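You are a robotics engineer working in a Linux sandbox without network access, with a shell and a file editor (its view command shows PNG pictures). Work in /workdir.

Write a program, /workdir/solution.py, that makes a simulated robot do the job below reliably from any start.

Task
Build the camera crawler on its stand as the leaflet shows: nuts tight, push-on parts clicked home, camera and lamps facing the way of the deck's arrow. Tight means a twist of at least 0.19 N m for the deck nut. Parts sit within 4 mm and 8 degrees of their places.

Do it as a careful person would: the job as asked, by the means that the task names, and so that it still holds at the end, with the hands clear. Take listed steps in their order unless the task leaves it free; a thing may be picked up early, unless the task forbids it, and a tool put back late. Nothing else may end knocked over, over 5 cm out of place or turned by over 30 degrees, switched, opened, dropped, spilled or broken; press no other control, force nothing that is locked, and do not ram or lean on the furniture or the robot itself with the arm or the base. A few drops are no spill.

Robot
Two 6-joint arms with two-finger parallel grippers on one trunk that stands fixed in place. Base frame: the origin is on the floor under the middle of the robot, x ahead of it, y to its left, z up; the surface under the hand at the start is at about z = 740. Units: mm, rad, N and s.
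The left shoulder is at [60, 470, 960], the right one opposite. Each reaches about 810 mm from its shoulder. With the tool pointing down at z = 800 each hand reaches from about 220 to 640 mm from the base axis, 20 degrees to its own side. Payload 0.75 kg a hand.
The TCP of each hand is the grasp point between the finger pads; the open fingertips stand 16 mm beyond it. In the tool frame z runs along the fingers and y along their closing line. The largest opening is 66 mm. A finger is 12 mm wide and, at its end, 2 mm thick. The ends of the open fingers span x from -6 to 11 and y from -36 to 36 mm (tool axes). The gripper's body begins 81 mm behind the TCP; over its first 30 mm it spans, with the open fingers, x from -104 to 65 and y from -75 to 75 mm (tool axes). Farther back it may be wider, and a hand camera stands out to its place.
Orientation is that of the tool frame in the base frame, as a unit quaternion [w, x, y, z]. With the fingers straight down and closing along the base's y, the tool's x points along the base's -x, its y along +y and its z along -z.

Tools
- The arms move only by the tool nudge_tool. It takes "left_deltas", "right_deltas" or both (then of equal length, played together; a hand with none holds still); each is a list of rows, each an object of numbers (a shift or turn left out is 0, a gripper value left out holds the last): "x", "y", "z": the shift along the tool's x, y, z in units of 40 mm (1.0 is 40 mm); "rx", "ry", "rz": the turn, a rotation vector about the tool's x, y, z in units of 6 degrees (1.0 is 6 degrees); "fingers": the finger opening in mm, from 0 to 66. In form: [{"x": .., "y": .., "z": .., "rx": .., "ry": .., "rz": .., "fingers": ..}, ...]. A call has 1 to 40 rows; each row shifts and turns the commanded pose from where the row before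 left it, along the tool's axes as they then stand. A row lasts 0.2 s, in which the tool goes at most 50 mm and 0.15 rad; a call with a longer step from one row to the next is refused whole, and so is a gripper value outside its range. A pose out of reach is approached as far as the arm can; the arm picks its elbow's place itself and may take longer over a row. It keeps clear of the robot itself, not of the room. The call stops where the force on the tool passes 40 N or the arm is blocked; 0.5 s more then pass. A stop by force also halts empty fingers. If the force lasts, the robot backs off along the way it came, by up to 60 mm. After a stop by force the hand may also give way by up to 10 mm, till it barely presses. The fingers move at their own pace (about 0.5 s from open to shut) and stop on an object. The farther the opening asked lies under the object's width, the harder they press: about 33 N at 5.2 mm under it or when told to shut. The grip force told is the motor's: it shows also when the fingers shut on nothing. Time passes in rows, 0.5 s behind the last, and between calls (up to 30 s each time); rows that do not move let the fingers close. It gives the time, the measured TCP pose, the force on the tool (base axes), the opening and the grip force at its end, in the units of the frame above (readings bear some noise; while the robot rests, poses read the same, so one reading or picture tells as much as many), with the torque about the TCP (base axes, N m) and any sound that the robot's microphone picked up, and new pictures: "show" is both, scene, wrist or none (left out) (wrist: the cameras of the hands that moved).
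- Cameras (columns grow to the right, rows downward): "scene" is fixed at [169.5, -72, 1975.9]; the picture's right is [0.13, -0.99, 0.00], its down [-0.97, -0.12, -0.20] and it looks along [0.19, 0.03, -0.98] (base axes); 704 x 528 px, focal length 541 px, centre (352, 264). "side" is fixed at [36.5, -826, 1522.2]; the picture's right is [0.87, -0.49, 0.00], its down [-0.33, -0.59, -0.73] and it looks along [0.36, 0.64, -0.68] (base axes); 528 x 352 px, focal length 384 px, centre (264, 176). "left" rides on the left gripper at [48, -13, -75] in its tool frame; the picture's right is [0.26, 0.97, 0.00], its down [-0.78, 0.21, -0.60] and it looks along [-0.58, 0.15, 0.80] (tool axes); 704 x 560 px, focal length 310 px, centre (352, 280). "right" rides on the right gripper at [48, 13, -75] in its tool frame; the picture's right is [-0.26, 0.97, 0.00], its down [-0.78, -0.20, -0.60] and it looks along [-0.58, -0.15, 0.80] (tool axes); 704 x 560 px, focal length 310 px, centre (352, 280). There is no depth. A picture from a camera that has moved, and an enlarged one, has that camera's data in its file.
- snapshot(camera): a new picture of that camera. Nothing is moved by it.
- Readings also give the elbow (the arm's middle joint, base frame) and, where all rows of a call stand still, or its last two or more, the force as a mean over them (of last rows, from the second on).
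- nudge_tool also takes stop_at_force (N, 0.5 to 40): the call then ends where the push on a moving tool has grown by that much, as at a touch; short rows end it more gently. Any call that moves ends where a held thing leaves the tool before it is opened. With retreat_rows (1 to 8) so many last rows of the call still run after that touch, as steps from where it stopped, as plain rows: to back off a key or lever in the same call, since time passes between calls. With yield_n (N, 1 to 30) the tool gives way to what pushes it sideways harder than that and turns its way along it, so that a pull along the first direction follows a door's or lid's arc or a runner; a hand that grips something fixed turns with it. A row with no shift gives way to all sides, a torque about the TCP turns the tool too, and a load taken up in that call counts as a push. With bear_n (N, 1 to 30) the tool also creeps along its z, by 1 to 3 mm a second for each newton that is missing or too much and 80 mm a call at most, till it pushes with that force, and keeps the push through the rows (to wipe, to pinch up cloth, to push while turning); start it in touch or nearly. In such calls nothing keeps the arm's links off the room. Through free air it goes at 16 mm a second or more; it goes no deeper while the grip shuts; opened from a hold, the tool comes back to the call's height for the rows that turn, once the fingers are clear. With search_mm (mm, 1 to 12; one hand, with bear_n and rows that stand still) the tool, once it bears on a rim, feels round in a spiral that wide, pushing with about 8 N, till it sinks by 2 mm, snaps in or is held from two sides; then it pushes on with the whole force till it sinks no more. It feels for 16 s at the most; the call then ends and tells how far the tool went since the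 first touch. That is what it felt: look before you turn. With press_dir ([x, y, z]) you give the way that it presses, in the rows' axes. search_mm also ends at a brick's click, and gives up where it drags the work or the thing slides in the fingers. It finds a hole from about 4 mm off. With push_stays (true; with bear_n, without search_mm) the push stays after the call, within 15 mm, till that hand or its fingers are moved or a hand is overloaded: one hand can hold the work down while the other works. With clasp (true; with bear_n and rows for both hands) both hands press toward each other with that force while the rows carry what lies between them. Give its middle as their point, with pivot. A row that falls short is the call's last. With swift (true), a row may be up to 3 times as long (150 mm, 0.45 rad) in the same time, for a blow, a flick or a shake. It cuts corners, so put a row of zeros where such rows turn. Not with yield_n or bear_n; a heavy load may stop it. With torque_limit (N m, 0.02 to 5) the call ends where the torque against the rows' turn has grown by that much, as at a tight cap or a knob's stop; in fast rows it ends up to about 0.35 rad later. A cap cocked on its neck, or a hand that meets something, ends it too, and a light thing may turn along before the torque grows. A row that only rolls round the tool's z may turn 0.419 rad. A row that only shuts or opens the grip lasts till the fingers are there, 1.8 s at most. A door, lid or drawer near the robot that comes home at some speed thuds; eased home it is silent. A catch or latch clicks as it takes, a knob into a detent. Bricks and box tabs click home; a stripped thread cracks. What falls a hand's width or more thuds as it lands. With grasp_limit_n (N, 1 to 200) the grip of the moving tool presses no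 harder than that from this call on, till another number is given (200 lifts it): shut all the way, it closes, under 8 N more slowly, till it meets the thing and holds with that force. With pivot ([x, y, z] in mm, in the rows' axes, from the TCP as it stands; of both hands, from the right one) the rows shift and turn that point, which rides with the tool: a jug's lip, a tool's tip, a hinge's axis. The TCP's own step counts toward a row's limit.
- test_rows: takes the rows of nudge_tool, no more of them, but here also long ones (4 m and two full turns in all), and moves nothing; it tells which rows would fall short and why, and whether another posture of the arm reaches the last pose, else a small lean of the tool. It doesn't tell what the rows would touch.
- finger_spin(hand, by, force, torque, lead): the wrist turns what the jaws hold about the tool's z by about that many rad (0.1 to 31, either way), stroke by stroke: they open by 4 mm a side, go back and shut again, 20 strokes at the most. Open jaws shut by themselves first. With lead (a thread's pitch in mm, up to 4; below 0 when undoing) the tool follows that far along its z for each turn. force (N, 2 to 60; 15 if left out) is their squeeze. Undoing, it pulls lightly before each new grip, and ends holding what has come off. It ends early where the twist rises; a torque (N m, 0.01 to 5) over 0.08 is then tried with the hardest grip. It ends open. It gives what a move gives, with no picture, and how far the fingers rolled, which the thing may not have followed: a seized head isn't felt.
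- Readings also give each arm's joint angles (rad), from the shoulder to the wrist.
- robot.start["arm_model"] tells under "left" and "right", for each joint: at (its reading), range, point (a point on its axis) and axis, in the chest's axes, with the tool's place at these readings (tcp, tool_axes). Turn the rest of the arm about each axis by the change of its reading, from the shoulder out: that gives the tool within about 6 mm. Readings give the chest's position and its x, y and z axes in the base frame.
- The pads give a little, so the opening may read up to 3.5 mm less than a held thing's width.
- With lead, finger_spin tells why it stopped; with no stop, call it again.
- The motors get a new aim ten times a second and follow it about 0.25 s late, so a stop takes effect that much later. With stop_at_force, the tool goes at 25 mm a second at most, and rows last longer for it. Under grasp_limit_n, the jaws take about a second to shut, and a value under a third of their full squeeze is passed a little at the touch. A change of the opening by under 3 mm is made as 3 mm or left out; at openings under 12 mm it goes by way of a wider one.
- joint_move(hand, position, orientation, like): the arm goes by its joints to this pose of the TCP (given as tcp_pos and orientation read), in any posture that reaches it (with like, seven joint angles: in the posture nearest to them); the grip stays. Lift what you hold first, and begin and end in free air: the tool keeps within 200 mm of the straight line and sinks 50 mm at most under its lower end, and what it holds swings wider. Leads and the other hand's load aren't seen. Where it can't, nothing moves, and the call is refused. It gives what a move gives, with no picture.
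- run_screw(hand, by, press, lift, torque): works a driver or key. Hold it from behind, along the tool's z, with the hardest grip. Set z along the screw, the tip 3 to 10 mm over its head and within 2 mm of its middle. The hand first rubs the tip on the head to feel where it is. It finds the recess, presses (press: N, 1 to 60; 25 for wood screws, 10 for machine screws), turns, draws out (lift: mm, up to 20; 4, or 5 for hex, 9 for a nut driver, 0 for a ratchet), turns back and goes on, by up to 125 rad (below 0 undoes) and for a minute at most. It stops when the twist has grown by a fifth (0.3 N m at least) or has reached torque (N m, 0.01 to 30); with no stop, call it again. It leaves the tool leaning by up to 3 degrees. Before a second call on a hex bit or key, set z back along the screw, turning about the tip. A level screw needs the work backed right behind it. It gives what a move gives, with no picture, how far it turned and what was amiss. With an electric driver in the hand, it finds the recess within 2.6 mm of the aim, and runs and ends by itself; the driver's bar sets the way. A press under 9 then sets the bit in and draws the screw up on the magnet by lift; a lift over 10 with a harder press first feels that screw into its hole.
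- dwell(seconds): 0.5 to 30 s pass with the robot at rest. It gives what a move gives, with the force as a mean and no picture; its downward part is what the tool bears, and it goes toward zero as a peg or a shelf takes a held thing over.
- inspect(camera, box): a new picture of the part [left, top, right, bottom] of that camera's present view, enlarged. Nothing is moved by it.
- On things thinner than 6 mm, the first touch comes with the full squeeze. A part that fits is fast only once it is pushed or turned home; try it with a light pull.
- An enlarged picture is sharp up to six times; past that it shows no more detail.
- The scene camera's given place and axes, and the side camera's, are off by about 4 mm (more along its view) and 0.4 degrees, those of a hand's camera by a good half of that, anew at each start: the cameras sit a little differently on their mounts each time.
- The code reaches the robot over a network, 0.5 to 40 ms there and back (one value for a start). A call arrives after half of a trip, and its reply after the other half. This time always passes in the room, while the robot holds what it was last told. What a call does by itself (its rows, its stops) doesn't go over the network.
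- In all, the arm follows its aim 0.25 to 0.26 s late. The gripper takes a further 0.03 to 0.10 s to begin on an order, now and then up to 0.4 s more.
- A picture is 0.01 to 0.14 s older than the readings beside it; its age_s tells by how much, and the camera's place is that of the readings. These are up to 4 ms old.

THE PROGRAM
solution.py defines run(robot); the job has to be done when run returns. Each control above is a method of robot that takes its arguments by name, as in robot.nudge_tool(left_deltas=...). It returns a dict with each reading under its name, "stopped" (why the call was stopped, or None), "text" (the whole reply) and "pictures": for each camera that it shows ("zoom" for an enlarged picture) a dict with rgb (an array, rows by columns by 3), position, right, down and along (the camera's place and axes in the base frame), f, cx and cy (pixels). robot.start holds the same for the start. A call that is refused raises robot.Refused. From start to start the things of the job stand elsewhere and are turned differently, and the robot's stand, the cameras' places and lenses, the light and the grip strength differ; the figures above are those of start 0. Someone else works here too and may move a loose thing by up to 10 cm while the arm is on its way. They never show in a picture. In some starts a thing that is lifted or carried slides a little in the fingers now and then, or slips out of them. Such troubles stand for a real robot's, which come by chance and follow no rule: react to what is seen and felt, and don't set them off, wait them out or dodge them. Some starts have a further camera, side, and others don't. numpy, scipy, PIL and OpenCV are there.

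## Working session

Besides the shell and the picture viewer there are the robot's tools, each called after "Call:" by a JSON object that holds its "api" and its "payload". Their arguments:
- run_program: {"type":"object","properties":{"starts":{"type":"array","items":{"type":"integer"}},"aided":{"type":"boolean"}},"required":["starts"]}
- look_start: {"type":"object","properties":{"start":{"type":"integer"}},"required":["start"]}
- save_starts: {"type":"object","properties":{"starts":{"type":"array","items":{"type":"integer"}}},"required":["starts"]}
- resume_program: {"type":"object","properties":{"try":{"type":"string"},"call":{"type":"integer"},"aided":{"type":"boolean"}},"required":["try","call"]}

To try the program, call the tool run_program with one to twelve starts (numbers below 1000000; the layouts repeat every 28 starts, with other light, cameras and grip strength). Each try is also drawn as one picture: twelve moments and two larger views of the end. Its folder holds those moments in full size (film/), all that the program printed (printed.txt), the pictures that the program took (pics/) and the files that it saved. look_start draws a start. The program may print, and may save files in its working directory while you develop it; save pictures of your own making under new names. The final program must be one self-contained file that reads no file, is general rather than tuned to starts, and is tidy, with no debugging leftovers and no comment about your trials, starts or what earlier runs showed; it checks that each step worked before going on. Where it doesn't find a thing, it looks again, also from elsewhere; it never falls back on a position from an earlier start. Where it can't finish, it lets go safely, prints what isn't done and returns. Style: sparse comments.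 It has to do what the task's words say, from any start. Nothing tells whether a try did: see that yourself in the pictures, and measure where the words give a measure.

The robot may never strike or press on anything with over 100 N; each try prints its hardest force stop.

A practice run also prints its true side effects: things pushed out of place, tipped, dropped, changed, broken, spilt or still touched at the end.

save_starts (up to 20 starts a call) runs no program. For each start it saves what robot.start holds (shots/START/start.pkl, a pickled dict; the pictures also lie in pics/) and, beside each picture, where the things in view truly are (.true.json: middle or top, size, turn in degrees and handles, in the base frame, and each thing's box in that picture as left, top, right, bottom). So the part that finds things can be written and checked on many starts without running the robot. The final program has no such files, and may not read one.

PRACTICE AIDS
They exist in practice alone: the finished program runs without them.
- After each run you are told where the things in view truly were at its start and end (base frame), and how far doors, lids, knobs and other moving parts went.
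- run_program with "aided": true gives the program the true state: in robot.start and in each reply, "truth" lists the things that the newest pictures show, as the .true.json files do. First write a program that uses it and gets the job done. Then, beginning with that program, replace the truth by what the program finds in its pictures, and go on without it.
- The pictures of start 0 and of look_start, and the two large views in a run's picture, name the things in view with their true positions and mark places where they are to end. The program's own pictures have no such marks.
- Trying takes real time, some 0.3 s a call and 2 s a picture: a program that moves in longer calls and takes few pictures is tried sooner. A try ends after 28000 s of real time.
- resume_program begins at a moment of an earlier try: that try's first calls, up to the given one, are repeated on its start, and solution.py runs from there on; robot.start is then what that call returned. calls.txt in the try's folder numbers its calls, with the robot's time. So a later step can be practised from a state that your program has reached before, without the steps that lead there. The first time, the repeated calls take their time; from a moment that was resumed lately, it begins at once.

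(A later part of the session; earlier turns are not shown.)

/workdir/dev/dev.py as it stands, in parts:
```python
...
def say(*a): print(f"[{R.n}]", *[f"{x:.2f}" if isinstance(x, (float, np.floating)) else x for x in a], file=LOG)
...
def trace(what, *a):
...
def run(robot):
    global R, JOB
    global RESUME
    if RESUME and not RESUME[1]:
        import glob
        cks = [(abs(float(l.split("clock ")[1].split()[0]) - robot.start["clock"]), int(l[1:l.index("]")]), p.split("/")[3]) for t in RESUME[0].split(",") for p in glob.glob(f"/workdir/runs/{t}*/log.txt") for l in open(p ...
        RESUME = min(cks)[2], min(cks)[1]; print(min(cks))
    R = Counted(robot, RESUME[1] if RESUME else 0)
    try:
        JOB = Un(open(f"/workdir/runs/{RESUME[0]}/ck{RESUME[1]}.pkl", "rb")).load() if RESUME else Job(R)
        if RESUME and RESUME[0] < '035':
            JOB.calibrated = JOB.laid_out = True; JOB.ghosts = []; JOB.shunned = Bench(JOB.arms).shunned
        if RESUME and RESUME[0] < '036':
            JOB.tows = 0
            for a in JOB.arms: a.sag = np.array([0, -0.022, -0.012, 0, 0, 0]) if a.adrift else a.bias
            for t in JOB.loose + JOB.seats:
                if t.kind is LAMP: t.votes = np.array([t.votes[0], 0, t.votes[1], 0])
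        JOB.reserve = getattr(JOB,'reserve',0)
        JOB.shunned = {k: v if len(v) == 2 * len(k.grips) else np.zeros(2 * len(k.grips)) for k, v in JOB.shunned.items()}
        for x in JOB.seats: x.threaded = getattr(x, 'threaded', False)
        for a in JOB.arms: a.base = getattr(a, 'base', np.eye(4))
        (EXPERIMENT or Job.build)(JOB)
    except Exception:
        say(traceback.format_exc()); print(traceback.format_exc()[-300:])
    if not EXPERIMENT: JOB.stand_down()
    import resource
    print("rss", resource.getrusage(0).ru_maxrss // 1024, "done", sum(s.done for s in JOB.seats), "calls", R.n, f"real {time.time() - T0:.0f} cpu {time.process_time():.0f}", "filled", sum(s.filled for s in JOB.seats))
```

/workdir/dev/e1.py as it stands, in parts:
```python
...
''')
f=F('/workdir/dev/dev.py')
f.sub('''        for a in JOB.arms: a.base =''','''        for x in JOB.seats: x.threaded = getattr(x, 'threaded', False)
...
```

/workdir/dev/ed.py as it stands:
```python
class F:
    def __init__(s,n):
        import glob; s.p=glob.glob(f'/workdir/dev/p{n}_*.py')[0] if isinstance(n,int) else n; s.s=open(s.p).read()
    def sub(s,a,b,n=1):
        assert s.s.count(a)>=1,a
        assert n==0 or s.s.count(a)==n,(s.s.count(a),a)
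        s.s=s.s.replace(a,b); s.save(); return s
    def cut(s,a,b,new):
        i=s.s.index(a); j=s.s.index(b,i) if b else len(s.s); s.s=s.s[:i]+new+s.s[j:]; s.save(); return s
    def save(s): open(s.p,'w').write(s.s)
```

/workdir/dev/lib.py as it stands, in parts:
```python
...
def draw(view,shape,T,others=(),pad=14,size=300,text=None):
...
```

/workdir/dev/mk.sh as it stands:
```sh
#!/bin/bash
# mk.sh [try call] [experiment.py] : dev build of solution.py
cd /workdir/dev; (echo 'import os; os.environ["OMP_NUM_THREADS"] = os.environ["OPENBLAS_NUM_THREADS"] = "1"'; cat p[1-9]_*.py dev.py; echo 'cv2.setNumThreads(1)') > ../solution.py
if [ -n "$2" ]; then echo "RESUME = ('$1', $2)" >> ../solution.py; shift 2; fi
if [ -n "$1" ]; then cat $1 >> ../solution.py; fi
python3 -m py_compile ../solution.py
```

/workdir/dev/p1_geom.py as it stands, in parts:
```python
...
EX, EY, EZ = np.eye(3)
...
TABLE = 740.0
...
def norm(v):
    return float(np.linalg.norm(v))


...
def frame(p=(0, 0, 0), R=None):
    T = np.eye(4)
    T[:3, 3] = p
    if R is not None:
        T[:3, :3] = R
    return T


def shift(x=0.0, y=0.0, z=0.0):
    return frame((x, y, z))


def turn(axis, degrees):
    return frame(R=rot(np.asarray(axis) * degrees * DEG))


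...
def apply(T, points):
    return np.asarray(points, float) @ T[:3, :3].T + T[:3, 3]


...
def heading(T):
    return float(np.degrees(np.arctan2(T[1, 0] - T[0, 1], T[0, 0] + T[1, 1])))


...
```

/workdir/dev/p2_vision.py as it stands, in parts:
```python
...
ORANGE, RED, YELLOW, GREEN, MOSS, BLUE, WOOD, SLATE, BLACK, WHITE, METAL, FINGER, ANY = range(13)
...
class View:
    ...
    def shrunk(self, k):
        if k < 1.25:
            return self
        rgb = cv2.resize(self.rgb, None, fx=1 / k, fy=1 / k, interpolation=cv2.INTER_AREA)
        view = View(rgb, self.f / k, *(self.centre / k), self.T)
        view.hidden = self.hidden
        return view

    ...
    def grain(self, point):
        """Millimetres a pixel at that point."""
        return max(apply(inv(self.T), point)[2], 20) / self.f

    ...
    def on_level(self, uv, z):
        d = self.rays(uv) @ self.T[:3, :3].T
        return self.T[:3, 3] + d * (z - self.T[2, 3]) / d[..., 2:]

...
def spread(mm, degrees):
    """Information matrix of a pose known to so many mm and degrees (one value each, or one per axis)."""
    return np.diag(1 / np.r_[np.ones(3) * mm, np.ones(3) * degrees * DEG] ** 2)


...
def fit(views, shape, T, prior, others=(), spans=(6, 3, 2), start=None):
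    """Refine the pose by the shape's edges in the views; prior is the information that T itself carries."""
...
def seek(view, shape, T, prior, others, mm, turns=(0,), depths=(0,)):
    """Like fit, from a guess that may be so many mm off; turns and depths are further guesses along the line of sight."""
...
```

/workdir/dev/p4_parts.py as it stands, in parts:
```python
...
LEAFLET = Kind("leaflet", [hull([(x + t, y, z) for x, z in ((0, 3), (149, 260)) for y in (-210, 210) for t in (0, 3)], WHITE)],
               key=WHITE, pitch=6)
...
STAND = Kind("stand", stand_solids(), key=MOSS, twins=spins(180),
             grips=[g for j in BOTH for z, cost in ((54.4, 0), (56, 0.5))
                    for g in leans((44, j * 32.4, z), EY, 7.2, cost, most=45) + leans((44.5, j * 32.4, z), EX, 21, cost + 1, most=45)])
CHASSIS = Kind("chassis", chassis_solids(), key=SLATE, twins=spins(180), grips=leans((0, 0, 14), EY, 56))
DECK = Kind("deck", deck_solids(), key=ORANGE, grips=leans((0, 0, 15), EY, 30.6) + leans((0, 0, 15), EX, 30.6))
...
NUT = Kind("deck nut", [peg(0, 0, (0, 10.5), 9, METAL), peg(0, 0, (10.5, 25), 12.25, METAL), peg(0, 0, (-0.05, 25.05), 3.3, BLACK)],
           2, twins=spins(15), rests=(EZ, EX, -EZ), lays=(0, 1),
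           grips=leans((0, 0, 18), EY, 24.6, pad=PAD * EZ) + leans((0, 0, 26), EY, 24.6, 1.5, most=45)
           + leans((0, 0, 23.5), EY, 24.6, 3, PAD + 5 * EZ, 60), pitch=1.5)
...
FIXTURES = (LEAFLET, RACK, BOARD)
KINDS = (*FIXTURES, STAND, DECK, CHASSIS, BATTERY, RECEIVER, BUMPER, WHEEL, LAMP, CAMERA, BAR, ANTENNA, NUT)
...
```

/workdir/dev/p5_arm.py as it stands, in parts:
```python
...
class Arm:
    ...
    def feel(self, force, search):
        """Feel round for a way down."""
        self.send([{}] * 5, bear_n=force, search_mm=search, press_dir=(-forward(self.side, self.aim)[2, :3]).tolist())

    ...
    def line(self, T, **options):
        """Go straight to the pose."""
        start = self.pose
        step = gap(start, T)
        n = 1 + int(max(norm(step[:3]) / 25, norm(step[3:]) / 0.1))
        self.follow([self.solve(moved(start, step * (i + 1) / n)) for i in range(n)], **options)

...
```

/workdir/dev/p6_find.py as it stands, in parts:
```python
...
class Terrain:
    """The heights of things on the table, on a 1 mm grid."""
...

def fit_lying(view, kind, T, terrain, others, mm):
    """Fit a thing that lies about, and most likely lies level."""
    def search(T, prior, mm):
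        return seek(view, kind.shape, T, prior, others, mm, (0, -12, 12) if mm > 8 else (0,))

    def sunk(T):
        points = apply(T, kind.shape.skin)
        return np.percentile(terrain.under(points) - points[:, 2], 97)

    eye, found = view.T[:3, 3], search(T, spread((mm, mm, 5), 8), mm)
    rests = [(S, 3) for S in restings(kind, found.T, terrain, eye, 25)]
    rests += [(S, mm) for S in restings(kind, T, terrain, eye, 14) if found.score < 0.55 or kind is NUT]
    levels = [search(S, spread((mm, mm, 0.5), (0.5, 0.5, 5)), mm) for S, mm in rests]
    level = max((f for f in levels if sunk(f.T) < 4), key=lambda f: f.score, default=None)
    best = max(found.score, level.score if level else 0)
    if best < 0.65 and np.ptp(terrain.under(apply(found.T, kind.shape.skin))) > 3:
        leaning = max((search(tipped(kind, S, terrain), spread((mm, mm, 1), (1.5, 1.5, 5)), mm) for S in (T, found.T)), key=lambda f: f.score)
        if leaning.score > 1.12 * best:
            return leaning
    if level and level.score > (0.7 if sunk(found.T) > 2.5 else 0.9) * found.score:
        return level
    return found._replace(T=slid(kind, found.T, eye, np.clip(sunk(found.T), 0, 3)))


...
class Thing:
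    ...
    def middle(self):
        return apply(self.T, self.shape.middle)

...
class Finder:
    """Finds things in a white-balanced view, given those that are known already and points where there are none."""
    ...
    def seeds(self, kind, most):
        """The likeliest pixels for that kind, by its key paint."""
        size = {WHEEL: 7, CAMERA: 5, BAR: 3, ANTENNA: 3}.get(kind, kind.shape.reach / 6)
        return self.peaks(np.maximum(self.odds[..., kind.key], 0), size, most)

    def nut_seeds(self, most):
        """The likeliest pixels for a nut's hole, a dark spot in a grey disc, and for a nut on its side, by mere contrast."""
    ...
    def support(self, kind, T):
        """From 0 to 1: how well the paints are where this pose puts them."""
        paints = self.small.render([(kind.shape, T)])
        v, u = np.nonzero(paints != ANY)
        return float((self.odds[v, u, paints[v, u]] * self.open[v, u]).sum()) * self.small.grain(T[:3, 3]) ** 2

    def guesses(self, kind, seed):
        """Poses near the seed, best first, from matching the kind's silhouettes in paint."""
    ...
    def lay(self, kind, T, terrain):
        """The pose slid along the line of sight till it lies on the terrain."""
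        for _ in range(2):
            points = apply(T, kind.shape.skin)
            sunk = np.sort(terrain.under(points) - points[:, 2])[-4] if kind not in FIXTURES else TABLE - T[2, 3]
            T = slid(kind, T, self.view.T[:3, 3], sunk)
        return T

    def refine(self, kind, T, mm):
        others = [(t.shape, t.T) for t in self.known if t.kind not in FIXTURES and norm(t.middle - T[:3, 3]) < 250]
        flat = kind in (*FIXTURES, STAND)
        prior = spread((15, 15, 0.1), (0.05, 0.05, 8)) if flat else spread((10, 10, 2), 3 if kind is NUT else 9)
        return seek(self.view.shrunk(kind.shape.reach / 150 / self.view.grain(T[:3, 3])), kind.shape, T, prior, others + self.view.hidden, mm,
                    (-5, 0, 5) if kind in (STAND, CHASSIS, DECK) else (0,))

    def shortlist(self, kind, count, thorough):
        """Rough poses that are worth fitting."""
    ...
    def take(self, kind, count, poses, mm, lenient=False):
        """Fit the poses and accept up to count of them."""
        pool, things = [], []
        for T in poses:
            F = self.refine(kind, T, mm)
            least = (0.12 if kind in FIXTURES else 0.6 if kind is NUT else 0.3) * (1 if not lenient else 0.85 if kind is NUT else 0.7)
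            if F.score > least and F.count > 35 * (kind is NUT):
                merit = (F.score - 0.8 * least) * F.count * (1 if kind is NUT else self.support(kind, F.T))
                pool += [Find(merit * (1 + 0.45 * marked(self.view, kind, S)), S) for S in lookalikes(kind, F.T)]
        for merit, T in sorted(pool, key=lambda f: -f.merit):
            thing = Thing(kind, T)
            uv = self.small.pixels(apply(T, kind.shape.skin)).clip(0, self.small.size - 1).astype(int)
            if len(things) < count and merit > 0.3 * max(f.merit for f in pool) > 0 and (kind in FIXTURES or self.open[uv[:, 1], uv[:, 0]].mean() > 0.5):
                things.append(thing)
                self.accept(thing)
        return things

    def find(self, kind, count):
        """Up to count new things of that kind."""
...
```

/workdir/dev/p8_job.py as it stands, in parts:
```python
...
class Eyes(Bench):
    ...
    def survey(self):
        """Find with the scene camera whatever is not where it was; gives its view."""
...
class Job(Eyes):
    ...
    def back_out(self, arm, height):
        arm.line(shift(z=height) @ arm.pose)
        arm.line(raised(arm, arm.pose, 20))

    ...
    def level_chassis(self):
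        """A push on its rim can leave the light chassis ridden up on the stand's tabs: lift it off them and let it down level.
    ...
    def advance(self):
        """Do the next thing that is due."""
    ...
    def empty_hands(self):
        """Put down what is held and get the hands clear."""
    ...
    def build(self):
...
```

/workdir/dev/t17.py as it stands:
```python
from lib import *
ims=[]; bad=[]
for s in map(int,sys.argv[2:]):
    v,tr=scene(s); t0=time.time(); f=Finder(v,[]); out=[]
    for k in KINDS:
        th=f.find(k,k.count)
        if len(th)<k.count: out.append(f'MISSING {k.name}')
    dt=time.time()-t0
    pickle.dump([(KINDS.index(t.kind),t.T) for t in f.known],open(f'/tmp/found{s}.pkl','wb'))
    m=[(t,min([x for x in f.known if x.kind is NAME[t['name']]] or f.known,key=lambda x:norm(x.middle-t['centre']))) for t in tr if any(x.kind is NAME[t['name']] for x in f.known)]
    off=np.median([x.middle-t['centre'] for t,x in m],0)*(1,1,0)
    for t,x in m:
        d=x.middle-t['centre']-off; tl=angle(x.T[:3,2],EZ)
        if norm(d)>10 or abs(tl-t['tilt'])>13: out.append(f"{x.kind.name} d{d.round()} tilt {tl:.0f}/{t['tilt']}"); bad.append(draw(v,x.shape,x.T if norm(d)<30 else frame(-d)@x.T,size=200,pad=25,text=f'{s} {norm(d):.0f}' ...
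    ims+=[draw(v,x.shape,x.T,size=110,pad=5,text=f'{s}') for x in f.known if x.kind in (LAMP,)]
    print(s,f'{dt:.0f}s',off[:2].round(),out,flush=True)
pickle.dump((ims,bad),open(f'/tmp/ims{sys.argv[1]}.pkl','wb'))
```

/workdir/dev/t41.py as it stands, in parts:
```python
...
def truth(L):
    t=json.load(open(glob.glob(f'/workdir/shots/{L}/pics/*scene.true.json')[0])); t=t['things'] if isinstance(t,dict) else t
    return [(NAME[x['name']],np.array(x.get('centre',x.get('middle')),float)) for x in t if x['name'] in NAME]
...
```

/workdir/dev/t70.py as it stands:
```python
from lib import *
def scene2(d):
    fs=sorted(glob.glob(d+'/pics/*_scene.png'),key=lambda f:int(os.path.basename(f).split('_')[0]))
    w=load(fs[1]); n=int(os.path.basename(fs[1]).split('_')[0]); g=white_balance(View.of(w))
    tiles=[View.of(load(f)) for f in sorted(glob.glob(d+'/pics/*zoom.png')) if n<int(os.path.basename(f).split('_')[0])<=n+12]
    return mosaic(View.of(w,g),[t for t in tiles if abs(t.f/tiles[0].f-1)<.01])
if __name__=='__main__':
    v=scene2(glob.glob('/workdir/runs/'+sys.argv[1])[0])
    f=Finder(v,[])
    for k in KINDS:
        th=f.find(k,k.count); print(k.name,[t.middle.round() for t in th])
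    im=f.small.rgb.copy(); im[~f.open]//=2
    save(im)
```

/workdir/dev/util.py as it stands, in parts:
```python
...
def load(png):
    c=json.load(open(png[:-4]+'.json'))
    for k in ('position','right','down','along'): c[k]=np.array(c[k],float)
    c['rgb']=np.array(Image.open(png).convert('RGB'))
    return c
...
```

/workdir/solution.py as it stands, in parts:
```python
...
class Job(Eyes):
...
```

```bash
cd /workdir/dev; python t70.py 046_start1033; grep -E "TROUBLE|survey" /workdir/runs/046_start1033/log.txt | sed -E 's/survey.*(\(.deck., \[[^]]*\]\), \(.deck[^)]*\)\]?).*/survey \1/' | cut -c1-160 | head -30
```

```text
leaflet [array([805., 142., 871.])]
parts rack [array([ 435., -195.,  755.])]
board [array([435., 453., 749.])]
stand [array([499., 143., 768.])]
deck [array([502., 392., 768.])]
chassis [array([401., 591., 779.])]
battery [array([365., 382., 763.])]
receiver [array([442., 276., 752.])]
bumper [array([ 353., -225.,  759.]), array([ 382., -396.,  750.])]
wheel unit [array([ 470., -189.,  786.]), array([ 470., -101.,  786.]), array([ 656., -161.,  768.]), array([540., -29., 768.])]
lamp [array([365.,  21., 752.]), array([272.,  10., 752.])]
mast camera [array([ 600., -305.,  769.])]
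roll bar [array([ 458., -310.,  798.]), array([ 458., -263.,  798.])]
antenna [array([ 373., -137.,  793.]), array([373., -87., 793.])]
deck nut [array([359., 114., 753.]), array([703.,  94., 752.])]
[9] survey ('deck', [359.0, 114.0, 753.0]), ('deck', [703.0, 94.0, 752.0])]
[693] TROUBLE the deck nut can't be got at @ ['advance', 'fit_next', 'take', 'approach'] 
[705] survey [('leaf', [812.0, 144.0, 873.0]), ('part', [443.0, -194.0, 756.0]), ('boar', [444.0, 458.0, 749.0]), ('stan', [363.0, 26.0, 768.0]), ('rece', [451.
[707] TROUBLE the deck nut is not where it was @ ['advance', 'fit_next', 'take', 'approach'] 
[719] survey [('leaf', [812.0, 144.0, 873.0]), ('part', [443.0, -194.0, 756.0]), ('boar', [444.0, 458.0, 749.0]), ('stan', [363.0, 26.0, 768.0]), ('rece', [451.
[721] TROUBLE the deck nut is not where it was @ ['advance', 'fit_next', 'take', 'approach'] 
[733] survey [('leaf', [812.0, 144.0, 873.0]), ('part', [443.0, -194.0, 756.0]), ('boar', [444.0, 458.0, 749.0]), ('stan', [363.0, 26.0, 768.0]), ('rece', [451.
[743] TROUBLE the deck nut is not where it was @ ['advance', 'fit_next', 'take', 'approach'] 
[755] survey [('leaf', [812.0, 144.0, 873.0]), ('part', [443.0, -194.0, 756.0]), ('boar', [444.0, 458.0, 749.0]), ('stan', [362.0, 26.0, 768.0]), ('rece', [451.
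[761] survey [('leaf', [812.0, 144.0, 873.0]), ('part', [443.0, -194.0, 756.0]), ('boar', [444.0, 458.0, 749.0]), ('stan', [362.0, 26.0, 768.0]), ('rece', [451.
[767] survey [('leaf', [812.0, 144.0, 873.0]), ('part', [443.0, -194.0, 756.0]), ('boar', [444.0, 458.0, 749.0]), ('stan', [362.0, 26.0, 768.0]), ('rece', [451.
[774] survey [('leaf', [812.0, 144.0, 873.0]), ('part', [443.0, -194.0, 756.0]), ('boar', [444.0, 458.0, 749.0]), ('stan', [362.0, 26.0, 768.0]), ('rece', [451.
[780] survey [('leaf', [812.0, 144.0, 873.0]), ('part', [443.0, -194.0, 756.0]), ('boar', [444.0, 458.0, 749.0]), ('stan', [362.0, 26.0, 768.0]), ('rece', [451.
[787] survey [('leaf', [812.0, 144.0, 873.0]), ('part', [443.0, -194.0, 756.0]), ('boar', [444.0, 458.0, 749.0]), ('stan', [362.0, 26.0, 768.0]), ('rece', [451.
[793] survey [('leaf', [812.0, 144.0, 873.0]), ('part', [443.0, -194.0, 756.0]), ('boar', [444.0, 458.0, 749.0]), ('stan', [362.0, 26.0, 768.0]), ('rece', [451.
[800] survey [('leaf', [812.0, 144.0, 873.0]), ('part', [443.0, -194.0, 756.0]), ('boar', [444.0, 458.0, 749.0]), ('stan', [362.0, 26.0, 768.0]), ('rece', [451.
[825] TROUBLE the deck nut is not where it was @ ['advance', 'fit_next', 'take', 'approach'] 
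[837] survey [('leaf', [812.0, 144.0, 873.0]), ('part', [443.0, -194.0, 756.0]), ('boar', [444.0, 458.0, 749.0]), ('stan', [362.0, 26.0, 768.0]), ('rece', [451.
[864] TROUBLE the deck nut is not where it was @ ['advance', 'fit_next', 'take', 'approach'] 
[876] survey [('leaf', [812.0, 144.0, 873.0]), ('part', [443.0, -194.0, 756.0]), ('boar', [444.0, 458.0, 749.0]), ('stan', [362.0, 26.0, 768.0]), ('rece', [451.
[878] TROUBLE the deck nut is not where it was @ ['advance', 'fit_next', 'take', 'approach'] 
[890] survey [('leaf', [812.0, 144.0, 873.0]), ('part', [443.0, -194.0, 756.0]), ('boar', [444.0, 458.0, 749.0]), ('stan', [362.0, 26.0, 768.0]), ('rece', [451.
[901] TROUBLE the deck nut is not where it was @ ['advance', 'fit_next', 'take', 'approach'] 
[913] survey [('leaf', [812.0, 144.0, 873.0]), ('part', [443.0, -194.0, 756.0]), ('boar', [444.0, 458.0, 749.0]), ('stan', [362.0, 26.0, 768.0]), ('rece', [451.
[917] TROUBLE the deck nut can't be got at @ ['advance', 'fit_next', 'take', 'approach'] 
```

View /workdir/pics/m.png

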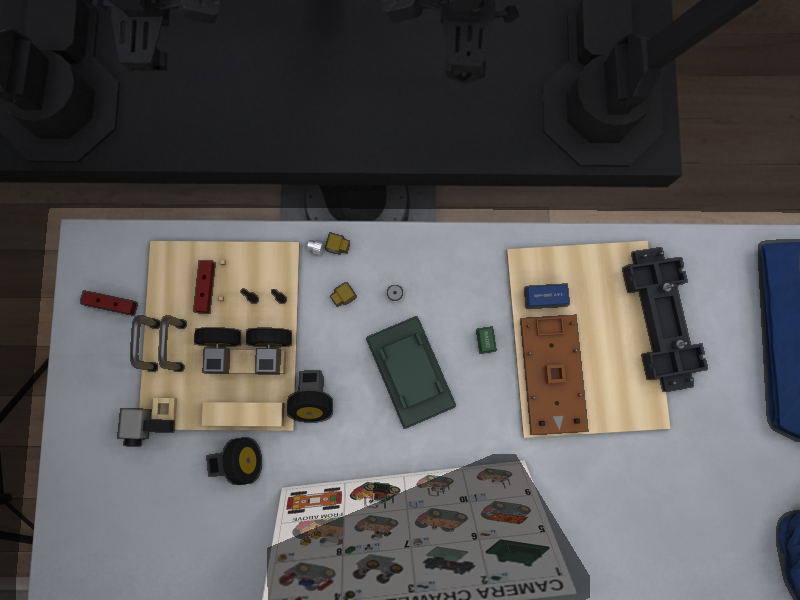

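```bash
cd /workdir/dev; cat > t77.py <<'EOF'
from t70 import *
v=scene2(glob.glob('/workdir/runs/'+sys.argv[1])[0])
f=Finder(v,[])
print([ (s, f.small.on_level(s,870).round()) for s in f.seeds(LEAFLET,3)])
for g in f.guesses(LEAFLET,f.seeds(LEAFLET,1)[0]):
    T=f.lay(LEAFLET,g.T,None) if 0 else f.lay(LEAFLET,g.T,Terrain([]))
    F=f.refine(LEAFLET,T,10+LEAFLET.shape.reach/15); print(round(g.merit),T[:2,3].round(),round(heading(T)),'->',F.T[:2,3].round(),round(heading(F.T)),round(F.score,2),round(F.count),round(f.support(LEAFLET,F.T)))
o=(np.clip(f.odds[...,WHITE],-2,2.5)*50+100).astype(np.uint8); save(np.hstack([np.dstack([o]*3)[400:,220:620],f.small.rgb[400:,220:620]]))
EOF
python t77.py 046_start1033; cat t17.sh; grep -n "def seek" -A48 p2_vision.py
```

```text
[(array([436.5, 599.5]), array([846., 182., 870.])), (array([299.5, 598.5]), array([846., -23., 870.])), (array([519.5, 490.5]), array([686., 309., 870.]))]
106399 [804. 161.] -24 -> [807. 163.] -24 0.33 88 37630
105347 [740. 121.] 24 -> [735. 113.] 22 0.23 123 84015
102172 [809. 146.] -18 -> [799. 162.] -19 0.35 95 40252
100522 [691. 136.] 6 -> [674. 132.] 7 0.8 146 116265
100367 [700. 121.] 12 -> [708. 122.] 9 0.46 121 95641
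100211 [716. 113.] 18 -> [703. 108.] 18 0.3 142 95680
98200 [814. 138.] -12 -> [818. 136.] -11 0.37 88 34211
94962 [698. 152.] 0 -> [689. 139.] 2 0.29 125 102046
93236 [819. 131.] -6 -> [823. 126.] -6 0.32 86 29953
export OMP_NUM_THREADS=1 OPENBLAS_NUM_THREADS=1
python3 t17.py a $(seq 0 13) > /tmp/a.txt 2>&1 & python3 t17.py b $(seq 14 27) > /tmp/b.txt 2>&1; wait; cat /tmp/a.txt /tmp/b.txt
python3 -c "
from util import *; import pickle
a,b=[pickle.load(open(f'/tmp/ims{x}.pkl','rb')) for x in 'ab']; save(tile(a[0]+b[0],12),'m2'); save(tile((a[1]+b[1])[:48],8))"
246:def seek(view, shape, T, prior, others, mm, turns=(0,), depths=(0,)):
247-    """Like fit, from a guess that may be so many mm off; turns and depths are further guesses along the line of sight."""
248-    middle = apply(T, shape.middle)
249-    view = view.cut(middle, 1.5 * shape.reach + 2 * mm + 10)
250-    fine, sight = view.grain(middle), unit(middle - view.T[:3, 3])
251-    rough = view.shrunk(mm / 11 / fine)
252-    grain, best = rough.grain(middle), Fit(T, 0.0, 0.0, prior)
253-    for degrees, depth in itertools.product(turns, depths):
254-        start = frame(middle + sight * depth, rot(sight * degrees * DEG)) @ shift(*-middle) @ T
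255-        line = outline(rough, shape, start, others)
256-        if len(line.weight) > 7:
257-            step = best_shift(rough, line, start, int(np.ceil(mm / grain)))[0]
258-            start = moved(start, np.r_[rough.T[:3, :2] @ step * grain, 0, 0, 0])
259-            best = max(best, fit([rough], shape, T, prior, others, (4, 3), start), key=lambda f: f.score)
260-    while best.count and grain > 1.2 * fine:
261-        grain = max(grain / 2.5, fine)
262-        best = fit([view.shrunk(grain / fine)], shape, T, prior, others, (5, 3), best.T)
263-    return best
264-
265-
266-def white_balance(view):
267-    """Gains that give the table its usual grey."""
268-    x, y = np.mgrid[330:680:5, -450:700:5].reshape(2, -1)
269-    points = np.c_[x, y, np.full(len(x), TABLE)]
270-    points = points[view.shows(points, 3)]
271-    if len(points) < 200:
272-        return np.ones(3)
273-    rgb = view.sample(view.pixels(points))
274-    rgb = rgb[np.linalg.norm(tint(rgb) - tint(TABLE_GREY), axis=1) < 0.17]
275-    if len(rgb) < 100:
276-        return np.ones(3)
277-    level = rgb.mean(1)
278-    return TABLE_GREY / np.median(rgb[level > 0.6 * np.percentile(level, 85)], axis=0)
279-
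280-
281-def mosaic(whole, tiles):
282-    """One large view made of enlarged pictures from the same camera."""
283-    k = tiles[0].f / whole.f
284-    rgb = cv2.resize(whole.rgb, None, fx=k, fy=k, interpolation=cv2.INTER_LINEAR)
285-    for tile in tiles:
286-        a = tiles[0].f / tile.f
287-        M = np.c_[np.eye(2) * a, k * whole.centre - 0.5 - a * (tile.centre - 0.5)]
288-        where = cv2.warpAffine(np.full(tile.rgb.shape[:2], 255, np.uint8), M, rgb.shape[1::-1]) == 255
289-        part = cv2.warpAffine(tile.rgb, M, rgb.shape[1::-1], flags=cv2.INTER_CUBIC, borderMode=cv2.BORDER_REPLICATE)[where]
290-        rgb[where] = np.clip(part * (rgb[where].mean(0) / part.mean(0)), 0, 255)
291-    return View(rgb, whole.f * k, *(whole.centre * k), whole.T)
```

View /workdir/pics/m.png

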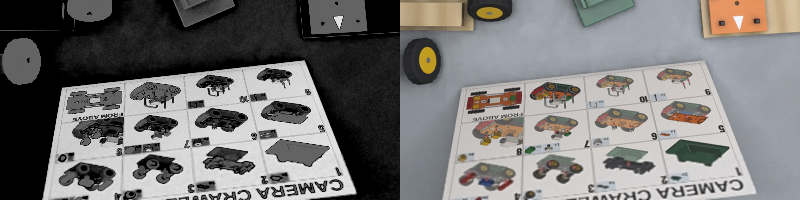

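```bash
cd /workdir/dev; python - <<'EOF'
from ed import F
p=F(6)
p.sub('''        v, u = (np.clip(corner[i] + np.arange(4 * r * k), 0, self.small.size[i] - 1) for i in (1, 0))
        window = self.odds[np.ix_(v, u, paints)] * self.open[np.ix_(v, u)][..., None]
''','''        v, u = (np.clip(corner[i] + np.arange(4 * r * k) + 1, 0, self.small.size[i] + 1) for i in (1, 0))
        window = np.pad(self.odds[..., paints] * self.open[..., None], ((1, 1), (1, 1), (0, 0)))[np.ix_(v, u)]
''')
p.sub("or len(picked) > len(kind.rests):","or len(picked) > len(kind.rests) + 3 * (kind in FIXTURES):")
EOF
cat > t78.py <<'EOF'
from t70 import *
v=scene2(glob.glob('/workdir/runs/'+sys.argv[1])[0])
f=Finder(v,[])
for k in KINDS[:-1]: th=f.find(k,k.count)
print([t.middle.round() for t in f.known if t.kind is LEAFLET])
terrain = Terrain([t for t in f.known if t.kind in (*FIXTURES, STAND)])
print([[f.small.on_level(s,755)[:2].round().tolist() for s in x] for x in f.nut_seeds(4)])
P=np.array([float(sys.argv[2]),float(sys.argv[3]),752]); res=[]
for T in f.shortlist(NUT,2,True):
    if norm(apply(T,NUT.shape.middle)-P)<25:
        F=f.refine(NUT,f.lay(NUT,T,terrain),11); res.append((F.score,F.count,F.T))
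res.sort(key=lambda r:-r[0])
for s,c,T in res[:5]: print(round(s,2),round(c),apply(T,NUT.shape.middle).round(),T[:3,2].round(2))
save(np.hstack([cv2.resize(draw(v,NUT.shape,T,pad=30),(300,300)) for s,c,T in res[:3]]+[cv2.resize(v.cut(P,35).rgb,(300,300),interpolation=cv2.INTER_CUBIC)]))
EOF
python t78.py 046_start1033 280 -31
```

```text
[array([750., 141., 872.])]
[[[359.0, 113.0], [224.0, -30.0], [221.0, -46.0], [223.0, 131.0]], [[361.0, 113.0], [275.0, -30.0], [558.0, -280.0], [577.0, -277.0], [233.0, 5.0], [235.0, 59.0], [235.0, 32.0]]]
0.51 90 [279. -35. 750.] [ 0.21  0.97 -0.15]
0.47 87 [278. -34. 754.] [-0.17 -0.98  0.11]
0.4 83 [277. -32. 752.] [ 0.48  0.87 -0.02]
0.38 95 [279. -32. 752.] [-1.   -0.01 -0.  ]
0.36 82 [270. -31. 752.] [ 0.95 -0.3  -0.02]
```

View /workdir/pics/m.png

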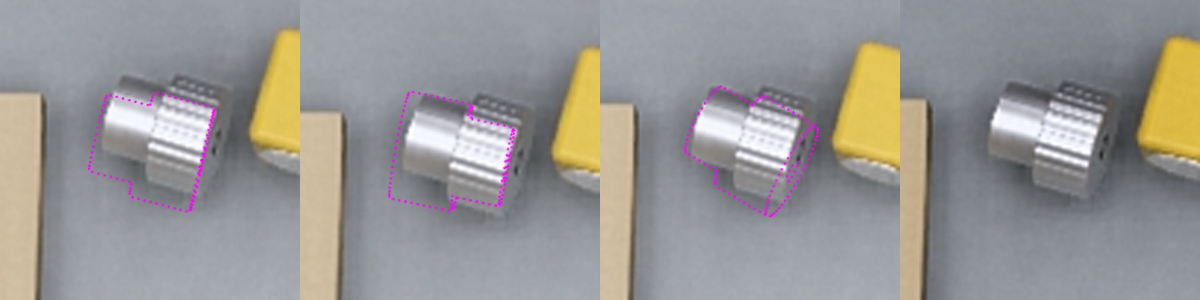

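```bash
cd /workdir/dev; python - <<'EOF'
import json,glob,re,numpy as np
for s in range(28):
    t=json.load(open(glob.glob(f'/workdir/runs/*_start{s}/truth.json')[0]))
    for x in t:
        if x['name']=='deck nut' and x['tilt']>1: print(s,x)
EOF
```

```text
25 {'name': 'deck nut', 'centre': [286.0, -31.0, 752.0], 'size': [25.0, 25.0, 25.0], 'yaw': 164.0, 'tilt': 90, 'foot_top_z': [735.0, 768.0]}
```

```bash
cd /workdir/dev; cat >> t78.py <<'EOF'
res=[]
for dx in (-4,-2,0,2):
  for yaw in (70,76,82):
    T=shift(276+dx,-32,TABLE)@turn(EZ,yaw)@NUT.rests[1]
    if T[1,2]<0: T=shift(276+dx,-32,TABLE)@turn(EZ,yaw+180)@NUT.rests[1]
    F=fit([v.cut(P,60)],NUT.shape,T,spread((3,3,0.5),(0.5,0.5,5)),[],(2,2)); res.append((F.score,F.count,F.T))
res.sort(key=lambda r:-r[0]); print(v.T[:3,3], v.grain(P))
for s,c,T in res[:8]: print(round(s,2),round(c),apply(T,NUT.shape.middle).round(),T[:3,2].round(2))
save(np.hstack([cv2.resize(draw(v,NUT.shape,T,pad=30),(300,300)) for s,c,T in res[:4]]))
EOF
python t78.py 046_start1033 280 -31 | tail -9; sed -n '/^def outline/,/^def seek/p' p2_vision.py
```

```text
[ 567.7  124.5 1949.2] 0.6832341041868063
0.58 81 [275. -31. 752.] [0.27 0.96 0.  ]
0.58 82 [275. -31. 752.] [0.27 0.96 0.  ]
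0.58 82 [275. -31. 752.] [0.28 0.96 0.  ]
0.57 82 [275. -31. 752.] [0.28 0.96 0.  ]
0.56 81 [275. -31. 752.] [0.26 0.97 0.  ]
0.56 81 [275. -31. 752.] [0.26 0.97 0.  ]
0.42 81 [279. -32. 752.] [0.21 0.98 0.  ]
0.41 81 [279. -32. 752.] [0.2  0.98 0.  ]
def outline(view, shape, T, others=(), most=900):
    """The shape's edge points that the view should show, with the paint and brightness on either side."""
    C = inv(view.T) @ T
    points, outside, side, facing, lean = crests(shape.edges, inv(C)[:3, 3])
    c = apply(C, outside)
    k = np.flatnonzero((facing > 0) & (c[:, 2] > 15) & (lean < 0.97) & view.shows(apply(T, points), 4))
    k = k[np.unique(np.linspace(0, len(k) - 1, min(len(k), 2 * most)).astype(int))] if len(k) else k
    things = [(shape, T), *others]
    k = k[cast(things, view.T, c[k] / c[k, 2:])[0] > c[k, 2] - 0.8]
    across = unit((side[k] @ C[:3, :3].T)[:, :2])
    rays, step = c[k] / c[k, 2:], np.c_[across, np.zeros(len(k))] * 1.3 / view.f
    depth, paints, normals = (a.reshape(2, len(k), *a.shape[1:]) for a in cast(things, view.T, np.r_[rays - step, rays + step]))
    glancing = np.abs((normals * unit(rays)).sum(-1)) < 0.25
    paints = np.where(glancing & (paints == BLUE), ANY, paints)
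    crease = (normals[0] * normals[1]).sum(1) < 0.85
    jump = np.abs(depth[0] - depth[1]) > 4 + 8 * c[k, 2] / view.f
    weight = np.where(paints[0] != paints[1], 1.0, np.where(crease, 0.6, 0.3 * jump))
    weight *= np.where((facing[k] == 2) & (shape.edges[k, 12] > 0), 0.4, 1) * (paints != FINGER).all(0)
    weight *= np.sqrt(1 - lean[k] ** 2)
    shades = COLOURS.mean(1)[paints] * (0.68 + 0.32 * normals @ view.T[2, :3])
    keep = weight > 0
    return Outline(points[k][keep], across[keep], paints.T[keep], shades.T[keep], weight[keep])


def likeness(line, a, b):
    """From 0 to 1: how much the colours a and b, on the two sides of each edge point, look like that edge."""
    la, lb = a.mean(-1), b.mean(-1)
    ta, tb = tint(a), tint(b)
    step = (lb - la) / (0.5 * (la + lb) + 20)
    contrast = np.sqrt(step ** 2 + 2 * ((tb - ta) ** 2).sum(-1))
    score = contrast ** 2 / (contrast ** 2 + 0.1 ** 2)

    def match(t, paint):
        own = TINTS[paint][:, None]
        own = own * np.clip((t * own).sum(-1) / ((own * own).sum(-1) + 1e-6), 0.75, 1)[..., None]
        return np.exp(-0.5 * (((t - own) ** 2).sum(-1) / TOLERANCE[paint][:, None] ** 2) ** 2)

    pa, pb = line.paints.T
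    for own, other, t in ((pa, pb, ta), (pb, pa, tb)):
        score *= 0.06 + 0.94 * match(t, own)
        score *= 1 - 0.85 * ((own != other) & (other <= BLUE))[:, None] * match(t, other) * (1 - match(t, own) * (own != ANY)[:, None])
    expected = np.log(line.shades[:, 1] / line.shades[:, 0])
    shiny, vivid = (line.paints == METAL).any(1), (line.paints <= BLUE).any(1) & (pa != pb)
    sure = np.clip((np.abs(expected) - np.where(shiny | vivid, 0.8, 0.2)) * 3, 0, 0.9)
    return score * (1 - sure[:, None] * (step * np.sign(expected)[:, None] < 0)), contrast


def edge_choices(view, line, T, span):
    """For each edge point the three best edges across it: their offsets in pixels and their likeness."""
    uv = view.pixels(apply(T, line.points))
    t = np.arange(-span - 2, span + 3.0)
    along = line.across[:, ::-1] * (1, -1)
    at = uv[:, None] + t[:, None] * line.across[:, None]
    strip = sum(view.sample(at + s * along[:, None]) for s in (-1.2, 0, 1.2)) / 3
    slope = np.linalg.norm(strip[:, 2:] - strip[:, :-2], axis=2)
    left, mid, right = slope[:, :-2], slope[:, 1:-1], slope[:, 2:]
    score = likeness(line, strip[:, :-4], strip[:, 4:])[0] * ((mid >= left) & (mid > right))
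    offset = t[2:-2] + np.clip(0.5 * (left - right) / np.minimum(left - 2 * mid + right, -1e-6), -0.5, 0.5)
    best = np.argsort(-score, axis=1)[:, :3]
    return (uv * line.across).sum(1)[:, None] + np.take_along_axis(offset, best, 1), np.take_along_axis(score, best, 1)


def best_shift(view, line, T, span):
    """The shift in pixels at which the outline fits best, and how well."""
    k = np.unique(np.linspace(0, len(line.weight) - 1, 160).astype(int))
    line = Outline(*(a[k] for a in line))
    steps = np.array([s for s in itertools.product(range(-span, span + 1), repeat=2) if norm(s) <= span + 0.5], float)
    at = view.pixels(apply(T, line.points))[:, None] + steps
    score = line.weight @ likeness(line, *(view.sample(at + s * line.across[:, None]) for s in (-1.1, 1.1)))[0]
    score /= line.weight.sum()
    best = np.argmax(score * (1 - 0.15 * (steps ** 2).sum(1) / span ** 2))
    return steps[best], float(score[best])


def spread(mm, degrees):
    """Information matrix of a pose known to so many mm and degrees (one value each, or one per axis)."""
    return np.diag(1 / np.r_[np.ones(3) * mm, np.ones(3) * degrees * DEG] ** 2)


Fit = namedtuple("Fit", "T score count info")


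def fit(views, shape, T, prior, others=(), spans=(6, 3, 2), start=None):
    """Refine the pose by the shape's edges in the views; prior is the information that T itself carries."""
    guess, T = T, T if start is None else start
    score, count, info = 0.0, 0.0, prior
    for span in spans:
        seen = []
        for view in views:
            line = outline(view, shape, T, others(view) if callable(others) else others)
            if len(line.weight) > 3:
                seen.append((view, line, *edge_choices(view, line, T, span)))
        if not seen:
            return Fit(T, 0.0, 0.0, prior)
        for width in np.geomspace(span * 0.7, max(span * 0.25, 0.6), 4):
            info, pull, hits, count = prior.copy(), prior @ gap(T, guess), 0.0, 0.0
            for view, line, places, scores in seen:
                world = apply(T, line.points)
                c = apply(inv(view.T), world)
                misses = places - (view.pixels(world) * line.across).sum(1)[:, None]
                odds = scores * np.exp(-0.5 * (misses / width) ** 2)
                pick = odds.argmax(1)[:, None]
                miss, w = np.take_along_axis(misses, pick, 1)[:, 0], odds.max(1) * line.weight
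                g = np.c_[line.across, -(line.across * c[:, :2]).sum(1) / c[:, 2]] * view.f / c[:, 2:] @ view.T[:3, :3].T
                J = np.c_[g, np.cross(world - T[:3, 3], g)]
                trust = w / (1 + len(w) / 150) / (width ** 2 + (0.25 / view.grain(T[:3, 3])) ** 2)
                info += J.T @ (J * trust[:, None])
                pull += J.T @ (miss * trust)
                slack = max(1.0, 0.5 / view.grain(T[:3, 3]))
                hits += line.weight @ (scores * np.exp(-0.5 * (misses / slack) ** 2)).max(1)
                count += line.weight.sum()
            T = moved(T, np.linalg.solve(info, pull))
            score = hits / count
    return Fit(T, float(score), float(count), info)


def seek(view, shape, T, prior, others, mm, turns=(0,), depths=(0,)):
```

View /workdir/pics/m.png

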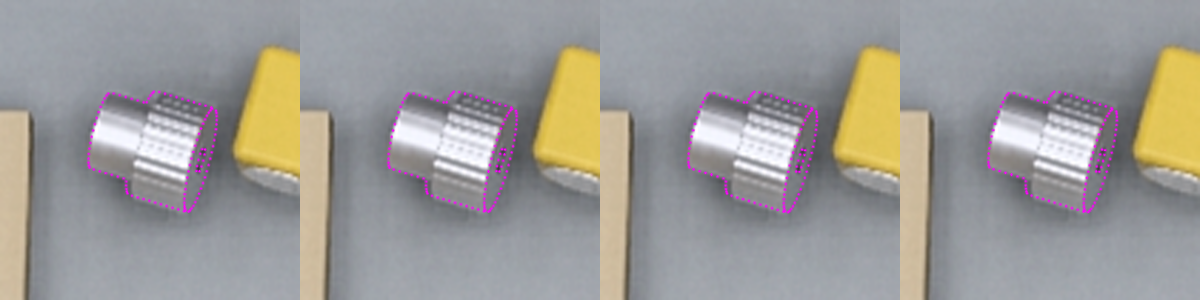

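```bash
cd /workdir/dev; python - <<'EOF'
from ed import F
p=F(6)
p.sub('''def fit_lying(view, kind, T, terrain, others, mm):''','''def seek_thing(view, kind, T, prior, others, mm, turns=(0,)):
    """Like seek; the gleam on a nut that lies on its side can pass for its edge, so that is also tried to either side."""
    fits = [seek(view, kind.shape, T, prior, others, mm, turns)]
    if kind is NUT and abs(T[2, 2]) < 0.7 and fits[0].score > 0.3:
        side = np.cross(fits[0].T[:3, 2], EZ)
        fits += [seek(view, kind.shape, frame(d * side, np.eye(3)) @ S, prior, others, 2)
                 for S, d in ((T, 0), *((fits[0].T, d) for d in (-7, -3.5, 3.5, 7)))]
    return max(fits, key=lambda f: f.score)


def fit_lying(view, kind, T, terrain, others, mm):''')
p.sub("return seek(view, kind.shape, T, prior, others, mm, (0, -12, 12) if mm > 8 else (0,))","return seek_thing(view, kind, T, prior, others, mm, (0, -12, 12) if mm > 8 else (0,))")
p.sub('''        return seek(self.view.shrunk(kind.shape.reach / 150 / self.view.grain(T[:3, 3])), kind.shape, T, prior, others + self.view.hidden, mm,
                    (-5, 0, 5) if kind in (STAND, CHASSIS, DECK) else (0,))''','''        view = self.view.shrunk(kind.shape.reach / 150 / self.view.grain(T[:3, 3]))
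        return seek_thing(view, kind, T, prior, others + self.view.hidden, mm, (-5, 0, 5) if kind in (STAND, CHASSIS, DECK) else (0,))''')
p.sub("frame(d * side, np.eye(3)) @ S","frame(d * side) @ S")
EOF
time python t70.py 046_start1033 | tail -1; bash t17.sh 2>&1 | cut -c1-200 | tail -32
```

```text
deck nut [array([359., 114., 753.]), array([275., -31., 752.])]
0 17s [-6.  9.] []
1 17s [6. 0.] []
2 15s [-9.  4.] []
3 14s [-7.  5.] []
4 14s [-3.  8.] []
5 18s [ 8. -9.] []
6 16s [-9.  3.] []
7 14s [-10.   7.] ['mast camera d[-0.  7. 10.] tilt 84/78']
8 16s [ 8. -2.] []
9 13s [-10.   2.] []
10 16s [2. 4.] []
11 12s [1. 0.] []
12 10s [ 5. -5.] []
13 24s [ 3. -1.] []
14 18s [1. 4.] []
15 18s [-1. -5.] []
16 17s [6. 6.] []
17 17s [-0. 10.] []
18 16s [5. 9.] []
19 15s [-2.  1.] ['wheel unit d[ 4. -0.  2.] tilt 81/61', 'mast camera d[-5. -3.  8.] tilt 87/86']
20 15s [ 8. -1.] []
21 14s [-9. -1.] []
22 16s [ 0. -7.] []
23 16s [-0. -4.] ['wheel unit d[-2. -1.  2.] tilt 90/26']
24 14s [3. 6.] []
25 24s [15. -6.] ['MISSING deck nut', 'deck nut d[ 85. 145.   1.] tilt 0/90']
26 16s [-2. -8.] []
27 14s [ 6. -7.] []
real	0m27.415s
user	0m27.042s
sys	0m0.348s
```

```bash
cd /workdir/dev; grep -n "scene\|Finder" t17.py | head -5 | cut -c1-200; sed -e "s|^v=scene2.*|v=scene(25)|" t78.py | sed -e '/^res=\[\]$/,$d' > t79.py; grep -n "^def scene" -A3 lib.py | cut -c1-160; python t79.py x 272 -25
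```

```text
4:    v,tr=scene(s); t0=time.time(); f=Finder(v,[]); out=[]
8:def scene(s):
9-    d=sorted(glob.glob(f'/workdir/runs/*_start{s}/truth.json'))[0][:-11]; w=load(d+'/pics/002_scene.png'); g=white_balance(View.of(w))
10-    tiles=[View.of(load(f)) for f in sorted(glob.glob(d+'/pics/*zoom.png'))]
11-    return mosaic(View.of(w,g),[t for t in tiles if abs(t.f/tiles[0].f-1)<.01]),json.load(open(d+'/truth.json'))Traceback (most recent call last):
  File "/workdir/dev/t79.py", line 3, in <module>
    f=Finder(v,[])
  File "/workdir/dev/p6_find.py", line 223, in __init__
    self.small = view.shrunk(1.8 / view.grain(view.on_level(view.size / 2, TABLE)))
                 ^^^^^^^^^^^
AttributeError: 'tuple' object has no attribute 'shrunk'
```

View /workdir/pics/m.png

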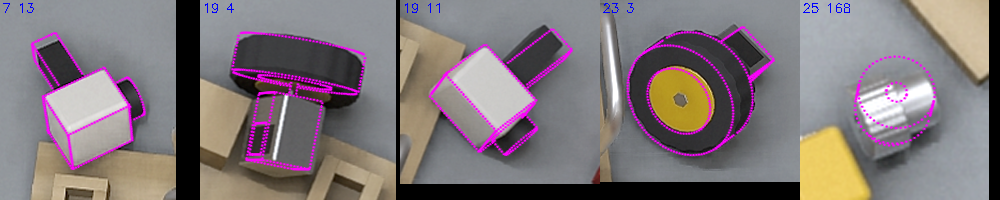

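```bash
cd /workdir/dev; sed -i 's|^v=scene(25)|v=scene(25)[0]|' t79.py; python t79.py x 272 -25
```

```text
[array([778., 136., 871.])]
[[[388.0, 106.0], [578.0, -61.0]], [[383.0, 108.0], [297.0, -37.0], [280.0, -25.0], [519.0, -35.0], [403.0, 103.0], [445.0, -102.0], [365.0, 119.0]]]
0.4 54 [296. -25. 752.] [-0.19  0.98 -0.02]
0.39 79 [295. -23. 753.] [ 0.92 -0.4   0.01]
0.37 69 [295. -25. 753.] [ 0.13 -0.99  0.02]
0.37 94 [295. -24. 753.] [ 0.05  0.03 -1.  ]
0.33 81 [296. -31. 753.] [0.93 0.36 0.05]
```

View /workdir/pics/m.png

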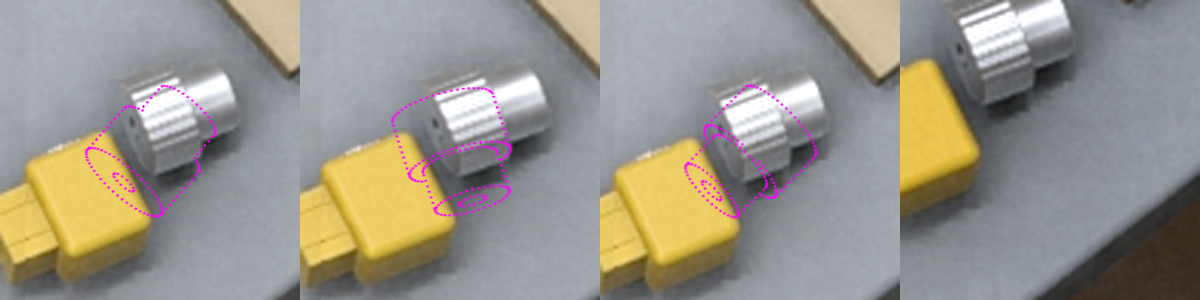

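```bash
cd /workdir/dev; python t79.py x 305 -45 | tail -5
```

```text
0.49 83 [295. -35. 752.] [ 0.24  0.97 -0.01]
0.49 90 [292. -36. 750.] [ 0.43  0.89 -0.15]
0.44 89 [288. -34. 754.] [-0.49 -0.86  0.12]
0.43 97 [296. -35. 752.] [-0.17 -0.99 -0.01]
0.43 84 [299. -32. 752.] [-1.    0.02 -0.01]
```

View /workdir/pics/m.png

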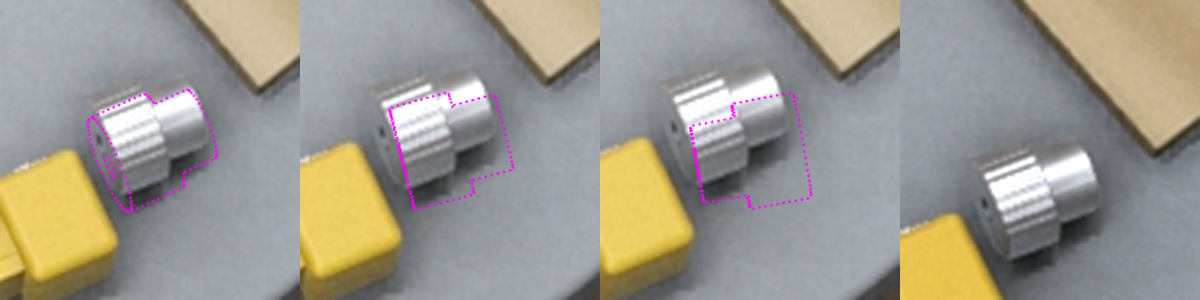

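```bash
cd /workdir/dev; python - <<'EOF'
from ed import F
F(6).sub("(1 if not lenient else 0.85 if kind is NUT else 0.7)","(1 if not lenient else 0.76 if kind is NUT else 0.7)")
F('/workdir/dev/dev.py').sub("    if RESUME and not RESUME[1]:","    if robot.start['clock'] < 1: RESUME = None\n    if RESUME and not RESUME[1]:")
EOF
for r in 1030 1035; do grep -nE "CHECKPOINT|TROUBLE" /workdir/runs/046_start$r/log.txt | awk -F'[][]' '$2>300 && $2<480' | cut -c1-110; done
cat > x.py <<'EOF'
def EXPERIMENT(job):
    say("tilted", job.level_chassis())
    for _ in range(3):
        job.advance(); trace("checkpoint", job)
    trace("truth", job.seats[0])
EOF
```

```text
296:[305] CHECKPOINT 2 clock 602.1 real 600 cpu 137
314:[330] CHECKPOINT 2 clock 646.0 real 630 cpu 140
321:[338] CHECKPOINT 3 clock 655.2 real 635 cpu 141
329:[354] CHECKPOINT 3 clock 680.5 real 648 cpu 143
337:[368] CHECKPOINT 3 clock 701.6 real 658 cpu 144
344:[381] CHECKPOINT 3 clock 718.2 real 666 cpu 146
352:[388] TROUBLE the wheel unit is not home @ ['advance', 'finish'] 
381:[426] TROUBLE the crawler is not where it was @ ['advance', 'fit_next', 'insert', 'aim_at'] 
412:[470] TROUBLE the crawler is not where it was @ ['advance', 'fit_next', 'insert', 'aim_at'] 
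253:[326] CHECKPOINT 0 clock 677.1 real 640 cpu 144
254:[326] CHECKPOINT 0 clock 677.1 real 650 cpu 151
263:[352] CHECKPOINT 0 clock 730.8 real 671 cpu 153
270:[360] CHECKPOINT 1 clock 740.2 real 676 cpu 153
274:[364] CHECKPOINT 1 clock 745.0 real 680 cpu 154
286:[392] CHECKPOINT 1 clock 789.1 real 705 cpu 160
301:[412] CHECKPOINT 1 clock 827.6 real 727 cpu 160
315:[427] TROUBLE the crawler is not where it was @ ['advance', 'fit_next', 'insert', 'aim_at'] 
347:[471] TROUBLE the crawler is not where it was @ ['advance', 'fit_next', 'insert', 'aim_at'] 
```

```bash
cd /workdir/dev; cat > x.py <<'EOF'
def EXPERIMENT(job):
    arm = next((a for a in job.arms if a.load), None)
    if arm:
        arm.line(shift(z=-5) @ arm.pose, free=False); arm.feel(12, 4); job.back_out(arm, 15)
        job.empty_hands(); job.survey()
        say("tilted", job.level_chassis())
    adv = job.advance
    def advance():
        if sum(s.done for s in job.seats) >= 5: raise KeyError("enough")
        adv()
    job.__class__.advance2 = None
    Job.advance_old = Job.advance
    def patched(self):
        if sum(s.done for s in self.seats) >= 5: raise KeyError("enough")
        Job.advance_old(self)
    Job.advance = patched
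    job.build()
EOF
./mk.sh 046_start1030,046_start1035 0 x.py
```

```text
(no output)
```

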